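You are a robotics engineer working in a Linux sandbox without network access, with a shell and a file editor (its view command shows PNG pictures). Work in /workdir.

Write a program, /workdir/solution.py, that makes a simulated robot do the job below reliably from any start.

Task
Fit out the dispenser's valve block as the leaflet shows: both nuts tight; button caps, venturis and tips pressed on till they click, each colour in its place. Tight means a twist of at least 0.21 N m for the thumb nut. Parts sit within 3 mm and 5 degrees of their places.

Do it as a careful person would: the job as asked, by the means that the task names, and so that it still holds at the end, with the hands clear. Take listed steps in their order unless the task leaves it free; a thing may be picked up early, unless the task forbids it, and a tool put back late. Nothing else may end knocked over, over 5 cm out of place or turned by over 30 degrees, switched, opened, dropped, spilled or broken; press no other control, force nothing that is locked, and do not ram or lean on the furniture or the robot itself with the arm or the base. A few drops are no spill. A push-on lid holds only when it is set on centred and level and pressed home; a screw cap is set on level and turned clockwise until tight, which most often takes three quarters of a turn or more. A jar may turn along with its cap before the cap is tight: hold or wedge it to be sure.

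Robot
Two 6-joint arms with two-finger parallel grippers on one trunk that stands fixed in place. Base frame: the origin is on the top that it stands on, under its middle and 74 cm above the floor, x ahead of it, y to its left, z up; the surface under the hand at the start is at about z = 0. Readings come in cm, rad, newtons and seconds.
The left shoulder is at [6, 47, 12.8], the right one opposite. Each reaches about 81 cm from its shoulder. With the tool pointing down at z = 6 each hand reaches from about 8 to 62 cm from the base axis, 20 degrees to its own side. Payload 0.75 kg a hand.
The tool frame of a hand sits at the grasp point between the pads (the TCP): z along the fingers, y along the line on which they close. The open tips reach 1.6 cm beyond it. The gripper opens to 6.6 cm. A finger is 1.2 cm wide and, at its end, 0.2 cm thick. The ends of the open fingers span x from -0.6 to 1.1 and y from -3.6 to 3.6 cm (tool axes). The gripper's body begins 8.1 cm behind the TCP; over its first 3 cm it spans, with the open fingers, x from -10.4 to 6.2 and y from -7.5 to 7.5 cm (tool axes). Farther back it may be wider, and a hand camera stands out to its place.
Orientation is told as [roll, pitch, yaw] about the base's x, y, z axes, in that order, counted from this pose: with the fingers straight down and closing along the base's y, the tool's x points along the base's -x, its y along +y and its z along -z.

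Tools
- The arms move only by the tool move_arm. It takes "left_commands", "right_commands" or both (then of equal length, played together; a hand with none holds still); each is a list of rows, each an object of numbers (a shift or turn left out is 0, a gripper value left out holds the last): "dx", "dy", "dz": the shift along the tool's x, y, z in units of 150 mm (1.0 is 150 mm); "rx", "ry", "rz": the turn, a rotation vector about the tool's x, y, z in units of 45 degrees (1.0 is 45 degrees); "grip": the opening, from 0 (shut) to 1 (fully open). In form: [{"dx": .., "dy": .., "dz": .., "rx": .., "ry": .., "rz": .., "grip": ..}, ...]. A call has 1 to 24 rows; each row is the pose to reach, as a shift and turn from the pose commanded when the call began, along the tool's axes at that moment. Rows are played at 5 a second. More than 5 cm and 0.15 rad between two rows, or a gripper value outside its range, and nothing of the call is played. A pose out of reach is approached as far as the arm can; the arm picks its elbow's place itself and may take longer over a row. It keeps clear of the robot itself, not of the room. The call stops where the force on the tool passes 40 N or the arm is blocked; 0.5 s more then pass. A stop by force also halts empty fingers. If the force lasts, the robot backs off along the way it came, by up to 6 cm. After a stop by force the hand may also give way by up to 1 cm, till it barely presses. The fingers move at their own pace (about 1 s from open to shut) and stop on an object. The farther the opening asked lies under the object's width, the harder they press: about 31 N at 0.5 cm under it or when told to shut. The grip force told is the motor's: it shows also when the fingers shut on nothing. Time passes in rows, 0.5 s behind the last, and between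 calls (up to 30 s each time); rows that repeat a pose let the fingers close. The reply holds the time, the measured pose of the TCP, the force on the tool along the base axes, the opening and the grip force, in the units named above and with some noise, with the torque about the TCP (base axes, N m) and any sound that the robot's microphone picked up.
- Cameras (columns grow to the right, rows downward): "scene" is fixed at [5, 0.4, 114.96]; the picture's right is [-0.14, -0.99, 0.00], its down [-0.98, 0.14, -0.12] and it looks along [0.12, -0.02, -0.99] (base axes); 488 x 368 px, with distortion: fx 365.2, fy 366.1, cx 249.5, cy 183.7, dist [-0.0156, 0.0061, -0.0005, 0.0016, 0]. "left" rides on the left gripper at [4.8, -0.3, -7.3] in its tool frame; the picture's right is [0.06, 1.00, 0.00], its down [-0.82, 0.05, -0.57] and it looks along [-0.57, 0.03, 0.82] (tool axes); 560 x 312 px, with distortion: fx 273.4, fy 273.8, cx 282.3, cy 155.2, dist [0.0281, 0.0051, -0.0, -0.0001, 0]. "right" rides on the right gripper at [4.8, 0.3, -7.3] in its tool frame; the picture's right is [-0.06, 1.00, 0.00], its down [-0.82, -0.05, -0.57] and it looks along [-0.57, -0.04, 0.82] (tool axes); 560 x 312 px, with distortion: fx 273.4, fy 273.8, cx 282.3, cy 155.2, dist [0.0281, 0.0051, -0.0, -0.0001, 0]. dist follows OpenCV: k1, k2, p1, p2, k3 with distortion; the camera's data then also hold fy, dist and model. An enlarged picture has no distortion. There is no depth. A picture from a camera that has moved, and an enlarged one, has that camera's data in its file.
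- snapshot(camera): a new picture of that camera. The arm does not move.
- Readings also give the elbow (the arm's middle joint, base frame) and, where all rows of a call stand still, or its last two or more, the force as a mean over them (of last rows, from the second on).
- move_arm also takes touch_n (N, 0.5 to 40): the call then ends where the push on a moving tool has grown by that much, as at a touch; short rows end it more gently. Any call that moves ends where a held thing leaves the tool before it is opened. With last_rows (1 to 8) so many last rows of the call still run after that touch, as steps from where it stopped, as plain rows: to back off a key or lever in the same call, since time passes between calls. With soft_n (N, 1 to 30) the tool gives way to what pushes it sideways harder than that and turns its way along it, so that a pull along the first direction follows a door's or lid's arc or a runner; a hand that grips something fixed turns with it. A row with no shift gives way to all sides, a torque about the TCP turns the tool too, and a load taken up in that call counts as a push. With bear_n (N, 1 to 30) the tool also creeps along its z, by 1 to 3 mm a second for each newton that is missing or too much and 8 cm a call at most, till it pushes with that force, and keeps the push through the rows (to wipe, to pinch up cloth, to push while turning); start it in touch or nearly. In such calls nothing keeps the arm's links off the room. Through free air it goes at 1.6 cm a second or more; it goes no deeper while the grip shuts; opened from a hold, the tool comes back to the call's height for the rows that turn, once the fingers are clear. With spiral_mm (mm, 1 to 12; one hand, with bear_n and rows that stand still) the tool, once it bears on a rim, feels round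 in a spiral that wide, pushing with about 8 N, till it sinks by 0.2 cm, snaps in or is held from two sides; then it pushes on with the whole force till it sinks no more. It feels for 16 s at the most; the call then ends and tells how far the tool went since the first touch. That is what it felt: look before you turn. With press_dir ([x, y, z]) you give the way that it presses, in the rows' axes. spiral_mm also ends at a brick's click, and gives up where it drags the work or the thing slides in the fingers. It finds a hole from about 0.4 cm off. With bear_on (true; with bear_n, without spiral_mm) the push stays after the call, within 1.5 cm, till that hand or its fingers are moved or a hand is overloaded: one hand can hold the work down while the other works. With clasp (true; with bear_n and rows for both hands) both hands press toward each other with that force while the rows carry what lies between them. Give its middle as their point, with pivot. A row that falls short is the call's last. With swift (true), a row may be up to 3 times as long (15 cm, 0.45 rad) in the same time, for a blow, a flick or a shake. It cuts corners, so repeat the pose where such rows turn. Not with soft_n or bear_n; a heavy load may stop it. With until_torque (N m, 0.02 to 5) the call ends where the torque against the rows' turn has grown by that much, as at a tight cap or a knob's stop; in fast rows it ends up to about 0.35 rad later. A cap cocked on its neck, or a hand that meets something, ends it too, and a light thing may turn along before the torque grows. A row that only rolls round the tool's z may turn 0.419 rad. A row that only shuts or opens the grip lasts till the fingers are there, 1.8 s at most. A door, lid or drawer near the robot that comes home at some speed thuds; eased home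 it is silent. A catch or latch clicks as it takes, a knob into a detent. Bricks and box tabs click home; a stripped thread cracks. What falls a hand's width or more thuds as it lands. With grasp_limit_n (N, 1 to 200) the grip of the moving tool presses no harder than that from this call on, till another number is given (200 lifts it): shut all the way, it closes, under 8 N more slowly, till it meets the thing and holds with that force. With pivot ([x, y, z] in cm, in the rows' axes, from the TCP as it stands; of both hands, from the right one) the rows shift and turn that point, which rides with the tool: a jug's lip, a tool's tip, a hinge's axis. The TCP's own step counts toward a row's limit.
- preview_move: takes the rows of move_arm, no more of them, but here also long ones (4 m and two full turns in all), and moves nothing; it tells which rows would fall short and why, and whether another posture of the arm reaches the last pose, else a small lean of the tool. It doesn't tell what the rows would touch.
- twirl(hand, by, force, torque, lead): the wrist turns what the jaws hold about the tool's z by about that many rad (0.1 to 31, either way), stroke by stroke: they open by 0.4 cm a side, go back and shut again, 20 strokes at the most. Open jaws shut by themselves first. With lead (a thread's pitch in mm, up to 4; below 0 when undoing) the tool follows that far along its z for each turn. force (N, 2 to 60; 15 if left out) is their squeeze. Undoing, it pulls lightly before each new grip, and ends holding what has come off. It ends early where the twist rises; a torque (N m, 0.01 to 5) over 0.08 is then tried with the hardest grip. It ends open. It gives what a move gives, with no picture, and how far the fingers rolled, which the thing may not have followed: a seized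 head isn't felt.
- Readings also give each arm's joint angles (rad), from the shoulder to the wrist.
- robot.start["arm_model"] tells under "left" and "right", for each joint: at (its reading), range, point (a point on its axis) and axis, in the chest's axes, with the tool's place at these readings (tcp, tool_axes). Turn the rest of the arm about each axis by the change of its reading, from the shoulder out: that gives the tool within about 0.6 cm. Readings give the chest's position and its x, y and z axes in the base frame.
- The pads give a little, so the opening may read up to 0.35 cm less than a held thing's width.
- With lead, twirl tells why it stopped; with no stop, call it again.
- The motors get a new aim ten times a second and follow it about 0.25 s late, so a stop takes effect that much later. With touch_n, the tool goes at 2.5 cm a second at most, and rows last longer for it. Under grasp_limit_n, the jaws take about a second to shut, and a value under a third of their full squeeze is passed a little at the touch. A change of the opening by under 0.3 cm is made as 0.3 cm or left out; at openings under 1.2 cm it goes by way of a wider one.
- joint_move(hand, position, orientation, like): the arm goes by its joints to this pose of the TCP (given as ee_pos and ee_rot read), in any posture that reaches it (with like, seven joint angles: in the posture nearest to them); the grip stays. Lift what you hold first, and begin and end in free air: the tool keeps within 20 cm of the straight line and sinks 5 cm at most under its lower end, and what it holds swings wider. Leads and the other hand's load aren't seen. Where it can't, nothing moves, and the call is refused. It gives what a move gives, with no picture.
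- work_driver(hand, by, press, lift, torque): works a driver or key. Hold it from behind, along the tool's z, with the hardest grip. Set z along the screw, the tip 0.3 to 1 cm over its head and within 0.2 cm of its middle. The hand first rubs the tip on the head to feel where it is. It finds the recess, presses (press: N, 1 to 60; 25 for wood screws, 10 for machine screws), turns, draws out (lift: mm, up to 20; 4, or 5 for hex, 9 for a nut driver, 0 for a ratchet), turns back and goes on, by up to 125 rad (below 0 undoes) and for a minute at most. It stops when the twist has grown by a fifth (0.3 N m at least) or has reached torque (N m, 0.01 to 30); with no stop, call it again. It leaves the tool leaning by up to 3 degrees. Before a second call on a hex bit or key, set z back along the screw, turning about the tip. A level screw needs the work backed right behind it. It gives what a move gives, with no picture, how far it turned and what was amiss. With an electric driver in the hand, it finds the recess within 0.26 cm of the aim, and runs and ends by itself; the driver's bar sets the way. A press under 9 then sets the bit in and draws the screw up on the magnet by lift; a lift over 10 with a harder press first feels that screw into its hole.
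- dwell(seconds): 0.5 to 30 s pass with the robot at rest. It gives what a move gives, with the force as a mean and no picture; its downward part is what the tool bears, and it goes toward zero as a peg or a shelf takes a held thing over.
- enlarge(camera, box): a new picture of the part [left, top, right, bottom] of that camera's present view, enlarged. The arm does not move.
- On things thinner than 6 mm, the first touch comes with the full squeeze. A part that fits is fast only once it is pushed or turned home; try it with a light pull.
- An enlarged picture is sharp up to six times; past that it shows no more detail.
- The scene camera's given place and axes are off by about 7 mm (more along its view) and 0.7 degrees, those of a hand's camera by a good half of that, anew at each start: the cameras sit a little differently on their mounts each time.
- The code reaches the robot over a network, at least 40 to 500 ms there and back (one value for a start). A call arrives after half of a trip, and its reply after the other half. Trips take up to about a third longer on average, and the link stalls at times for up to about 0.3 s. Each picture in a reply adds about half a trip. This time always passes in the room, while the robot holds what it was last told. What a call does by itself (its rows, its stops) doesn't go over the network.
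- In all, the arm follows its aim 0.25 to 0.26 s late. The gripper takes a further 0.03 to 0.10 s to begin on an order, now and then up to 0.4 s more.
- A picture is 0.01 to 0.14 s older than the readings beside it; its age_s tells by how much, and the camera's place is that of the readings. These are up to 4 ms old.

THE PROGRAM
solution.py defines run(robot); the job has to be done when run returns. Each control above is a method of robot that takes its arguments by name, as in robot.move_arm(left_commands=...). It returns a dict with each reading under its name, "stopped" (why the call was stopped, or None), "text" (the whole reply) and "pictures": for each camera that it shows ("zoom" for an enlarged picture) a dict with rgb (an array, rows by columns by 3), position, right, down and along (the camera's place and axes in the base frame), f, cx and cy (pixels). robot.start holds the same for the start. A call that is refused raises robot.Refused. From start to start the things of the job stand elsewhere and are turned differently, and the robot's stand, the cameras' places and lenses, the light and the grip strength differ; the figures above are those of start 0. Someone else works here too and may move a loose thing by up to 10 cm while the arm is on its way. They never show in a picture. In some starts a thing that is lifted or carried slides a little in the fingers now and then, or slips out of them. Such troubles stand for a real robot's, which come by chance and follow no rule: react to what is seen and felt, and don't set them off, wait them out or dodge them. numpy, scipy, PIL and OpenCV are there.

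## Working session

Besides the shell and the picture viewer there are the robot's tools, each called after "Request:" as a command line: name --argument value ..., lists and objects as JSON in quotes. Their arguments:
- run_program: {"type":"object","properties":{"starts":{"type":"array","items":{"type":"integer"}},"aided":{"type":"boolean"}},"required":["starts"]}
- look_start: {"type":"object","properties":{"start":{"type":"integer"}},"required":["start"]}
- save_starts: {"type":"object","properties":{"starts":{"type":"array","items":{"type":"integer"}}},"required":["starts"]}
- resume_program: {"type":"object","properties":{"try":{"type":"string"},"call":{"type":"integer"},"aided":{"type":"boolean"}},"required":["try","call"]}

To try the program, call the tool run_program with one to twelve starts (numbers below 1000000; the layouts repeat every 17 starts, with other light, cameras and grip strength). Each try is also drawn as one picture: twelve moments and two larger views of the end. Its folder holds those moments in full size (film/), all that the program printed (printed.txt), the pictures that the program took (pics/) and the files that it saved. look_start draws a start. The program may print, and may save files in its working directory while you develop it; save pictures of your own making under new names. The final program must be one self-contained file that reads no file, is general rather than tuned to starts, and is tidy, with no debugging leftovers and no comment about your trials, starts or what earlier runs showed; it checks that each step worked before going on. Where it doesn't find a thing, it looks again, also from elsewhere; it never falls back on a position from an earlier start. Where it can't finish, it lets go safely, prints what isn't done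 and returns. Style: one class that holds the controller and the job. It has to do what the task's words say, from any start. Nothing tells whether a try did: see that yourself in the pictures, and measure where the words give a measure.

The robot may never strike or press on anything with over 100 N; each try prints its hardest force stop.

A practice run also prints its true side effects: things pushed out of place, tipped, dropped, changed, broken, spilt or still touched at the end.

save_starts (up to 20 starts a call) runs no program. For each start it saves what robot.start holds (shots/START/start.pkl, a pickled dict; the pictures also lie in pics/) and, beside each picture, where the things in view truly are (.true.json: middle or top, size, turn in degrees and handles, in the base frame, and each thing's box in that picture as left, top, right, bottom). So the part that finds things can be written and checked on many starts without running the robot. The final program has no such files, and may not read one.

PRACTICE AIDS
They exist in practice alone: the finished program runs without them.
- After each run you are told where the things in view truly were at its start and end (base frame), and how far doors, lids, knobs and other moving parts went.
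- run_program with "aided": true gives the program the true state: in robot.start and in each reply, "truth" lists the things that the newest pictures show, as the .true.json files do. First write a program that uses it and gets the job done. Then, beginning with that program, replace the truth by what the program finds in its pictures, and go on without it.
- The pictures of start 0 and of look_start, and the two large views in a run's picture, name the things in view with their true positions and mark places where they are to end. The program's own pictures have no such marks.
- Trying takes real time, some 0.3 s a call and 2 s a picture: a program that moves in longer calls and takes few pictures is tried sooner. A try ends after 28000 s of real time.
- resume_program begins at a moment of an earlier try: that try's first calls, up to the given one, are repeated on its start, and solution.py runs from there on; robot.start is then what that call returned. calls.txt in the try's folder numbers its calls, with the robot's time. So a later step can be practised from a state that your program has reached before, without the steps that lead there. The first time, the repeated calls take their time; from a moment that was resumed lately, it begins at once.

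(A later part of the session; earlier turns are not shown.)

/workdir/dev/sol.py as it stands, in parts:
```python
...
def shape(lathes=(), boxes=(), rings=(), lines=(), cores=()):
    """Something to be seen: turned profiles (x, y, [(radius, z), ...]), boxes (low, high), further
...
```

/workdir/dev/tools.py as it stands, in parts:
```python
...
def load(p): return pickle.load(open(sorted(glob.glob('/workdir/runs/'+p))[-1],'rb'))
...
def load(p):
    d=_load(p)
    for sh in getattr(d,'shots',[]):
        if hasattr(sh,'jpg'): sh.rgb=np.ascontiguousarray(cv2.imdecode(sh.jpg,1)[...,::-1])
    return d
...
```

```bash
cd /workdir && cat tmp/ends.py; python tmp/ends.py '051_*'; ls runs/051_start140 runs/051_start140/film; head -c 600 runs/051_start140/calls.txt; grep -c . runs/051_start140/calls.txt
```

```text
"""python tmp/ends.py RUNGLOB : last film frame of each run, cropped round the block"""
import sys,glob,cv2,numpy as np
T=[]
for d in sorted(glob.glob('/workdir/runs/'+sys.argv[1])):
    im=cv2.imread(sorted(glob.glob(d+'/film/*'))[-1]); first=cv2.imread(sorted(glob.glob(d+'/film/*'))[0])
    h=cv2.cvtColor(im,cv2.COLOR_BGR2HSV); m=((h[...,0]>55)&(h[...,0]<80)&(h[...,1]>120)&(np.abs(im.astype(int)-first).max(2)>25))
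    ys,xs=np.nonzero(m); x,y=(int(np.median(xs))+10,int(np.median(ys))+8) if len(xs) else (320,200)
    x=np.clip(x,80,560); y=np.clip(y,50,350)
    c=cv2.resize(im[y-50:y+50,x-80:x+80],None,fx=2.6,fy=2.6,interpolation=cv2.INTER_CUBIC); cv2.putText(c,d.split('start')[1],(4,18),0,0.6,(0,255,255),2); T.append(c)
while len(T)%3: T.append(T[0]*0)
cv2.imwrite('/workdir/tmp/a.png',np.vstack([np.hstack(T[i:i+3]) for i in range(0,len(T),3)]))
runs/051_start140:
calls.txt
film
film.png
pics
printed.txt
solution.py

runs/051_start140/film:
00_0s.png
01_49s.png
02_104s.png
03_178s.png
04_281s.png
05_431s.png
06_603s.png
07_786s.png
08_968s.png
09_1194s.png
10_1473s.png
11_1796s.png
1 1.4 s move_arm
2 2.2 s joint_move
3 5.9 s move_arm
4 7.3 s move_arm
5 8.1 s joint_move
6 12.6 s move_arm
7 12.7 s enlarge
8 15.4 s move_arm
9 15.6 s enlarge
10 18.5 s move_arm
11 18.6 s enlarge
12 21.1 s move_arm
13 21.2 s enlarge
14 24.6 s move_arm
15 24.7 s enlarge
16 30.4 s move_arm
17 33.4 s move_arm
18 33.6 s enlarge
19 35.8 s move_arm
20 35.9 s enlarge
21 40.0 s move_arm
22 40.1 s enlarge
23 42.9 s move_arm
24 43.3 s enlarge
25 45.8 s move_arm
26 45.9 s enlarge
27 48.8 s move_arm
28 48.9 s enlarge
29 52.6 s move_arm
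30 52.7 s enlarge
31 56.2 s move_arm
32 61.3 s move_arm
33 61.4 s enla1074
```

View /workdir/runs/051_start140/film.png

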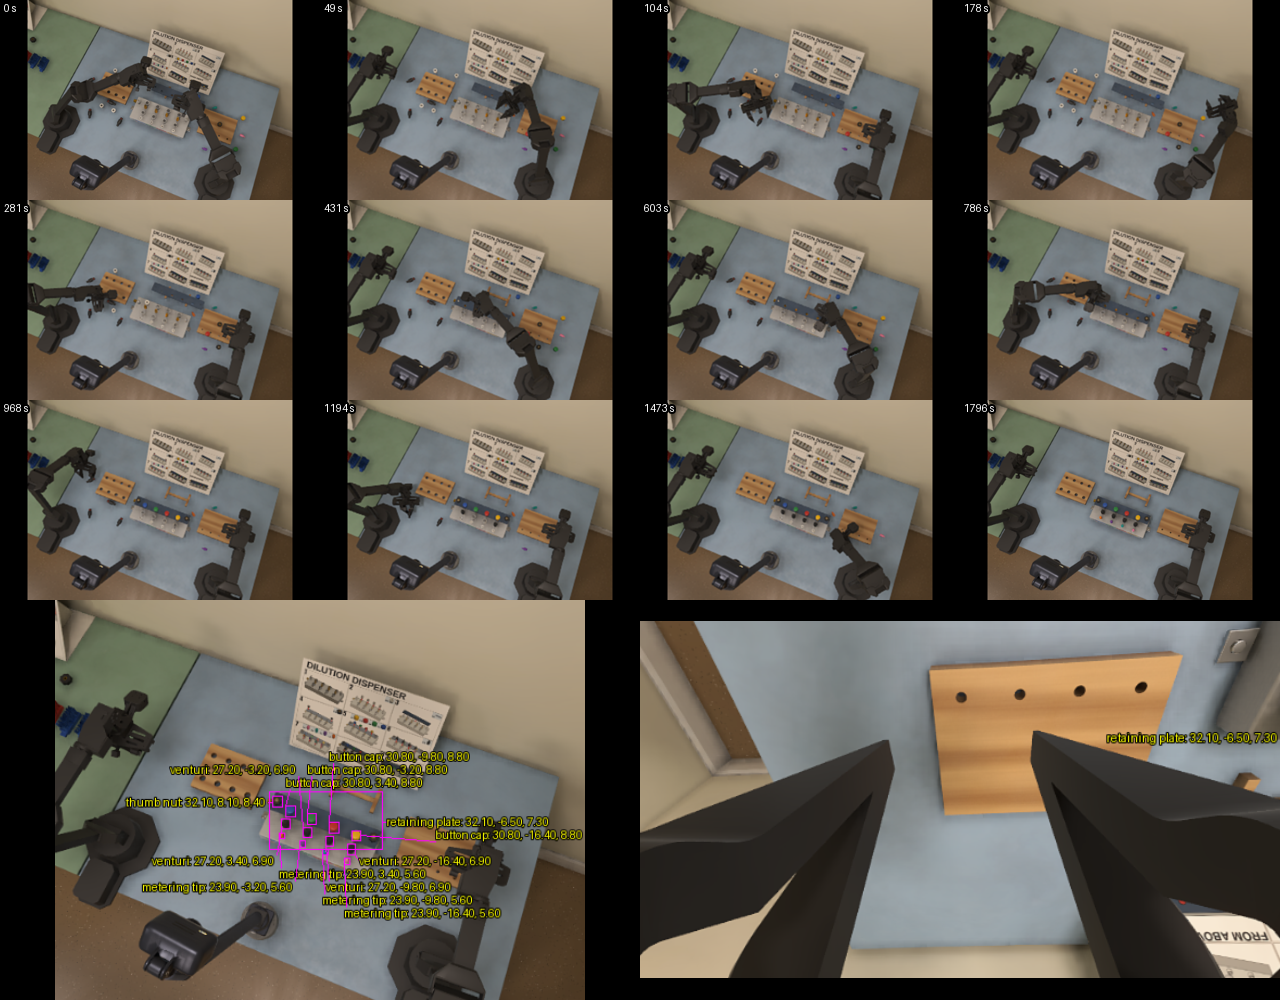

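View /workdir/tmp/a.png

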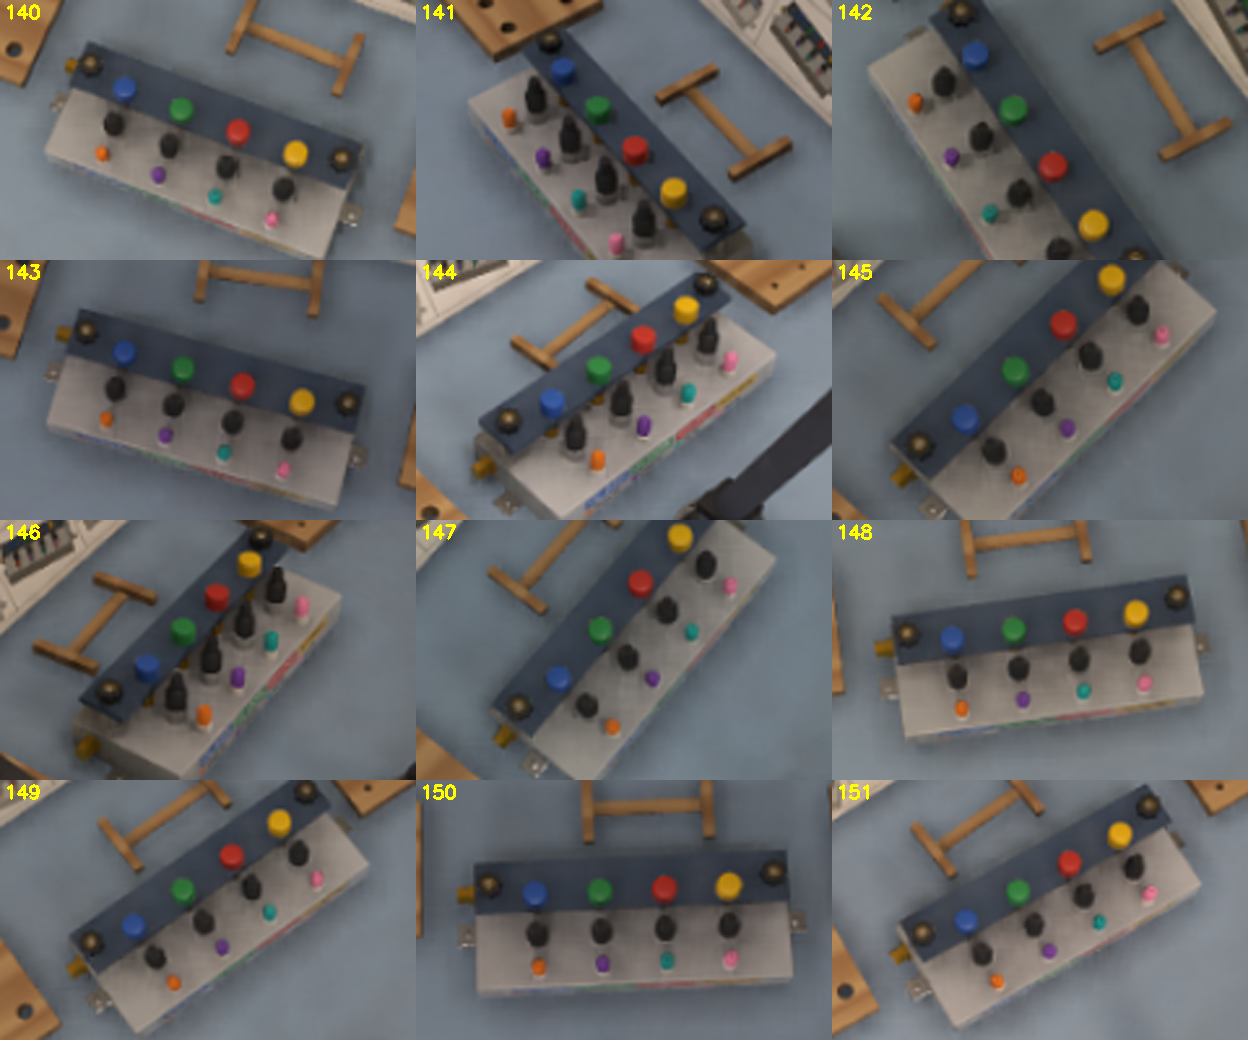

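```bash
cd /workdir && python - <<'E'
import glob,cv2,numpy as np
T=[]
for s in (142,145,147):
    d=f'/workdir/runs/051_start{s}'
    im=cv2.imread(sorted(glob.glob(d+'/film/*'))[-1]); first=cv2.imread(sorted(glob.glob(d+'/film/*'))[0])
    h=cv2.cvtColor(im,cv2.COLOR_BGR2HSV); m=((h[...,0]>55)&(h[...,0]<80)&(h[...,1]>120)&(np.abs(im.astype(int)-first).max(2)>25))
    ys,xs=np.nonzero(m); x,y=int(np.median(xs))+10,int(np.median(ys))+3
    x=np.clip(x,90,im.shape[1]-90); y=np.clip(y,90,im.shape[0]-90)
    c=cv2.resize(im[y-90:y+90,x-90:x+90],None,fx=2.6,fy=2.6,interpolation=cv2.INTER_CUBIC); cv2.putText(c,str(s),(4,18),0,0.6,(0,255,255),2); T.append(c)
cv2.imwrite('/workdir/tmp/b.png',np.hstack(T))
E
ls tmp/*.png | head -50; ls *.png dev/*.png 2>/dev/null | head; grep -ril leaflet tmp/*.py | head
```

```text
tmp/a.png
tmp/b.png
tmp/m0.png
tmp/m1.png
tmp/m2.png
tmp/m3.png
tmp/m4.png
tmp/d1.py
tmp/mc2.py
tmp/shift.py
tmp/v1.py
```

View /workdir/tmp/b.png

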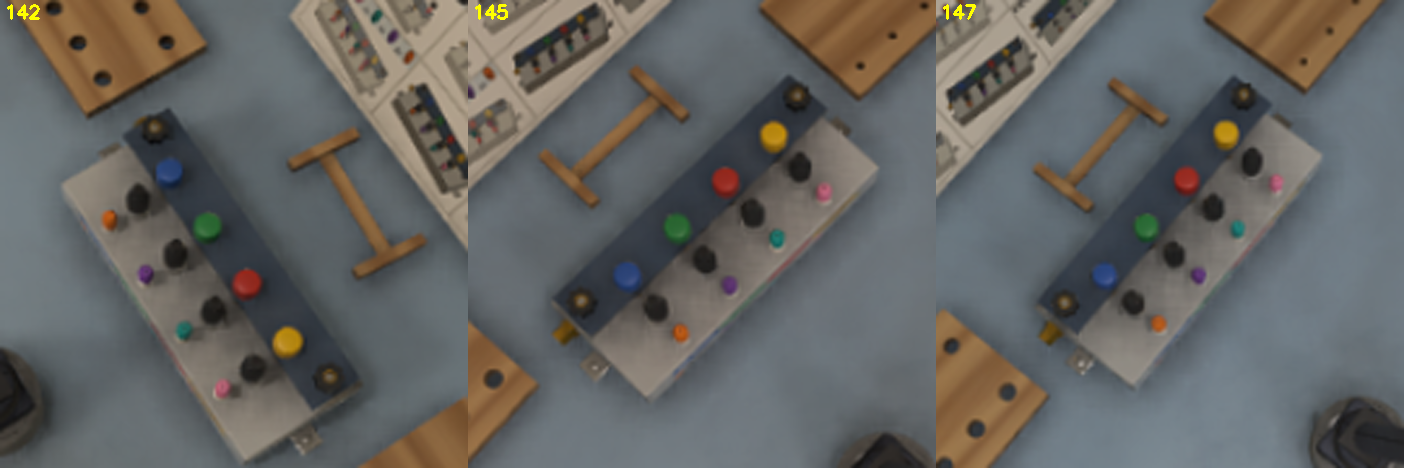

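```bash
cd /workdir && ls runs | head -8; ls runs/001_start0/pics | head -40; cat runs/001_start0/printed.txt | head -20
```

```text
002_start1
003_start4
004_start4
005_start4
006_start4
007_start4
007_start5
008_start4
ls: cannot access 'runs/001_start0/pics': No such file or directory
cat: runs/001_start0/printed.txt: No such file or directory
```

```bash
cd /workdir && ls runs/002_start1/pics | head -40; ls runs/051_start150/pics | head -50 | tr '\n' ' '
```

```text
000_left.json 000_left.png 000_right.json 000_right.png 000_scene.json 000_scene.png 009_zoom.json 009_zoom.png 011_zoom.json 011_zoom.png 014_zoom.json 014_zoom.png 016_zoom.json 016_zoom.png 019_zoom.json 019_zoom.png 023_zoom.json 023_zoom.png 026_zoom.json 026_zoom.png 028_zoom.json 028_zoom.png 031_zoom.json 031_zoom.png 033_zoom.json 033_zoom.png 036_zoom.json 036_zoom.png 038_zoom.json 038_zoom.png 042_zoom.json 042_zoom.png 045_zoom.json 045_zoom.png 048_zoom.json 048_zoom.png 050_zoom.json 050_zoom.png 054_zoom.json 054_zoom.png 057_zoom.json 057_zoom.png 059_zoom.json 059_zoom.png 062_zoom.json 062_zoom.png 064_zoom.json 064_zoom.png 067_zoom.json 067_zoom.png ls: cannot access 'runs/002_start1/pics': No such file or directory
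```

```bash
cd /workdir && python - <<'E'
import glob,json,cv2,numpy as np
# pick the picture of this try that shows most of the leaflet (bright paper with dark print), and rectify it
d='/workdir/runs/051_start150/pics/'
best=[]
for j in sorted(glob.glob(d+'*.json'))[:120]:
    c=json.load(open(j)); p=np.array(c['position'],float); 
    if abs(p).max()<2: p*=100
    R=np.array([c['right'],c['down'],c['along']])
    o=np.array([30.8+23,-6.5,0]); up=np.array([np.sin(.53),0,np.cos(.53)])
    P=np.array([o+np.array([0,y,0])+up*h for y,h in((21,30),(-21,30),(-21,0),(21,0))])
    L=(P-p)@R.T
    if (L[:,2]<3).any(): continue
    px=L[:,:2]/L[:,2:]*c['f']+(c['cx'],c['cy'])
    im=cv2.imread(j[:-5]+'.png'); m=np.zeros(im.shape[:2],np.uint8); cv2.fillConvexPoly(m,px.round().astype(np.int32),1)
    best.append((m.sum(),m.sum()/max(cv2.contourArea(px.astype(np.float32)),1),j,px))
best.sort(key=lambda b:-b[0]*b[1]**2)
for b in best[:5]: print(b[:3])
E
ls -R shots | head -20; ls /workdir
```

```text
(np.uint64(0), np.float64(0.0), '/workdir/runs/051_start150/pics/072_zoom.json')
(np.uint64(0), np.float64(0.0), '/workdir/runs/051_start150/pics/083_zoom.json')
(np.uint64(0), np.float64(0.0), '/workdir/runs/051_start150/pics/089_zoom.json')
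(np.uint64(0), np.float64(0.0), '/workdir/runs/051_start150/pics/1009_zoom.json')
(np.uint64(0), np.float64(0.0), '/workdir/runs/051_start150/pics/1015_zoom.json')
shots:
0
1
10
108
11
12
13
14
15
16
2
200
201
202
203
204
205
206
207
dev
pics
runs
shots
solution.py
start0
tmp<stdin>:16: RuntimeWarning: overflow encountered in scalar negative
```

```bash
cd /workdir; ls pics | head; python - <<'E'
import glob,json,cv2,numpy as np
d='/workdir/runs/051_start150/pics/'
best=[]
o=np.array([30.8+23,-6.5,0]); up=np.array([np.sin(.53),0,np.cos(.53)])
P=np.array([o+np.array([0,y,0])+up*h for y,h in((21,30),(-21,30),(-21,0),(21,0))])
for j in sorted(glob.glob(d+'*.json')):
    c=json.load(open(j)); p=np.array(c['position'],float)
    R=np.array([c['right'],c['down'],c['along']])
    L=(P-p)@R.T
    if (L[:,2]<3).any(): continue
    px=L[:,:2]/L[:,2:]*c['f']+(c['cx'],c['cy'])
    im=cv2.imread(j[:-5]+'.png'); m=np.zeros(im.shape[:2],np.uint8); cv2.fillConvexPoly(m,px.round().astype(np.int32),1)
    best.append((int(m.sum()),m.sum()/max(cv2.contourArea(px.astype(np.float32)),1),j,px))
best.sort(key=lambda b:-b[0]*b[1]**2)
for b in best[:5]: print(b[:3])
E
```

```text
(12467, np.float64(1.014111723857155), '/workdir/runs/051_start150/pics/000_scene.json')
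(49614, np.float64(0.48211317772931767), '/workdir/runs/051_start150/pics/000_left.json')
(38453, np.float64(0.5120758249006004), '/workdir/runs/051_start150/pics/000_right.json')
(36530, np.float64(0.4976859894046826), '/workdir/runs/051_start150/pics/766_zoom.json')
(56787, np.float64(0.3561992312456392), '/workdir/runs/051_start150/pics/100_zoom.json')
```

```bash
cd /workdir && python - <<'E'
import glob,json,cv2,numpy as np
d='/workdir/runs/051_start150/pics/'
o=np.array([30.8+23,-6.5,0]); up=np.array([np.sin(.53),0,np.cos(.53)])
P=np.array([o+np.array([0,y,0])+up*h for y,h in((22,32),(-22,32),(-22,-1),(22,-1))])
T=[]
for n in ('000_scene','000_left','000_right','766_zoom'):
    c=json.load(open(d+n+'.json')); p=np.array(c['position'],float)
    R=np.array([c['right'],c['down'],c['along']]); L=(P-p)@R.T
    px=L[:,:2]/L[:,2:]*c['f']+(c['cx'],c['cy'])
    H=cv2.getPerspectiveTransform(np.float32(px),np.float32([(0,0),(660,0),(660,495),(0,495)]))
    T.append(cv2.warpPerspective(cv2.imread(d+n+'.png'),H,(660,495),flags=cv2.INTER_CUBIC))
cv2.imwrite('/workdir/tmp/b.png',np.vstack([np.hstack(T[:2]),np.hstack(T[2:])]))
E
```

```text
(no output)
```

View /workdir/tmp/b.png

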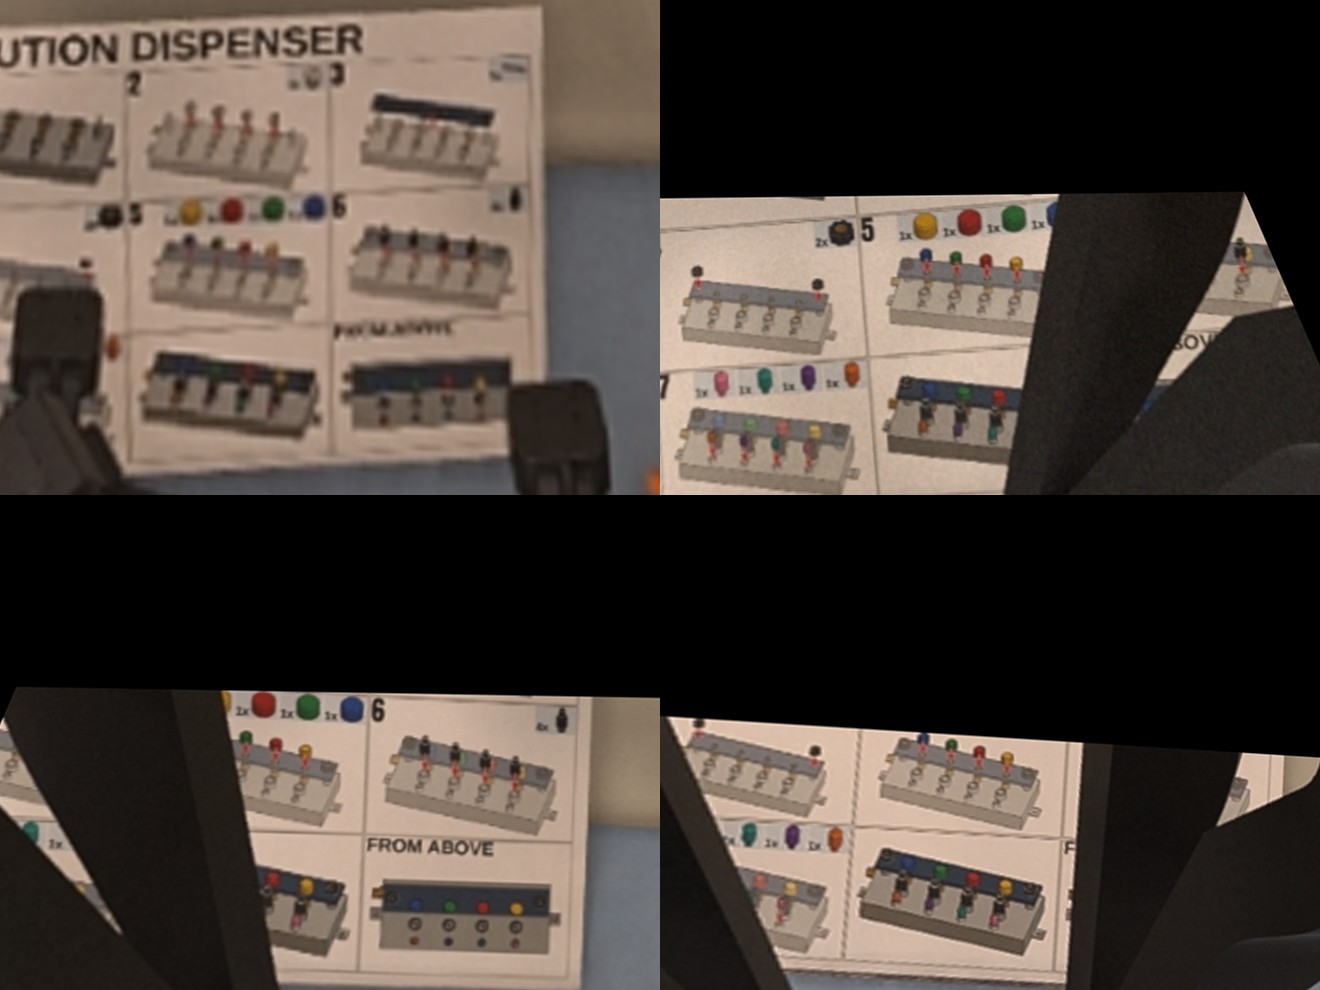

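```bash
cd /workdir && grep -h -i "torque" runs/050_start128/log.txt | cut -c1-260 | head -12; echo; for d in runs/050_* runs/049_* runs/047_*; do echo -n "$(grep -c -i 'torque grew' $d/log.txt) "; done; echo; sed -n 1,200p dev/dbg.py | grep -n -i -A8 "def roll\|def screw" | head -50; cmp solution.py runs/051_start140/solution.py && echo same
```

```text
[362 641] TEXT move_arm stopped in row 3 (right hand): the torque grew by the amount asked; the commanded pose is now the measured one stopped in row 3 (right hand): the torque grew by the amount asked; the commanded pose is now the measured one
[367 652] TEXT move_arm stopped in row 8 (right hand): the torque grew by the amount asked; the commanded pose is now the measured one stopped in row 8 (right hand): the torque grew by the amount asked; the commanded pose is now the measured one
[453 826] TEXT move_arm stopped in row 7 (left hand): the torque grew by the amount asked; the commanded pose is now the measured one stopped in row 7 (left hand): the torque grew by the amount asked; the commanded pose is now the measured one
[462 842] TEXT move_arm stopped in row 8 (left hand): the torque grew by the amount asked; the commanded pose is now the measured one stopped in row 8 (left hand): the torque grew by the amount asked; the commanded pose is now the measured one

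4 4 4 4 4 4 4 4 4 4 4 4 4 4 4 4 4 4 4 4 4 4 4 4 4 4 4 4 4 4 4 4 4 4 4 4 
61:    def roll(s,h,a,n,*b,**k):
62-        r=Fitter.roll(s,h,a,n,*b,**k); a>0 and s.say(f' roll {a:.1f}',r,s.tool(h)[:3,3],s.reply[h+'_contact_force'],s.reply[h+'_moment'][2],s.width(h)); return r
63-    def on_seat(s,*a): r=Fitter.on_seat(s,*a); s.say(' on seat',round(r.score,2),r.count,round(r.rise,2)); return r
64-    def learn(s,h):
65-        s.tag='cal'; r=Fitter.learn(s,h); s.say('learn',h,r,len(s.sightings),s.offset[h]*57.3,twist(s.block)); return r
66-    def revise(s,shots):
67-        old=s.those('loose'); Fitter.revise(s,shots); new=s.those('loose')
68-        s.say('revise','-',[tell(p) for p in old if p.state!='loose'],'+',[tell(p) for p in new if not any(p is q for q in old)])
69-    def identify(s,shots,p,*a):
same
```

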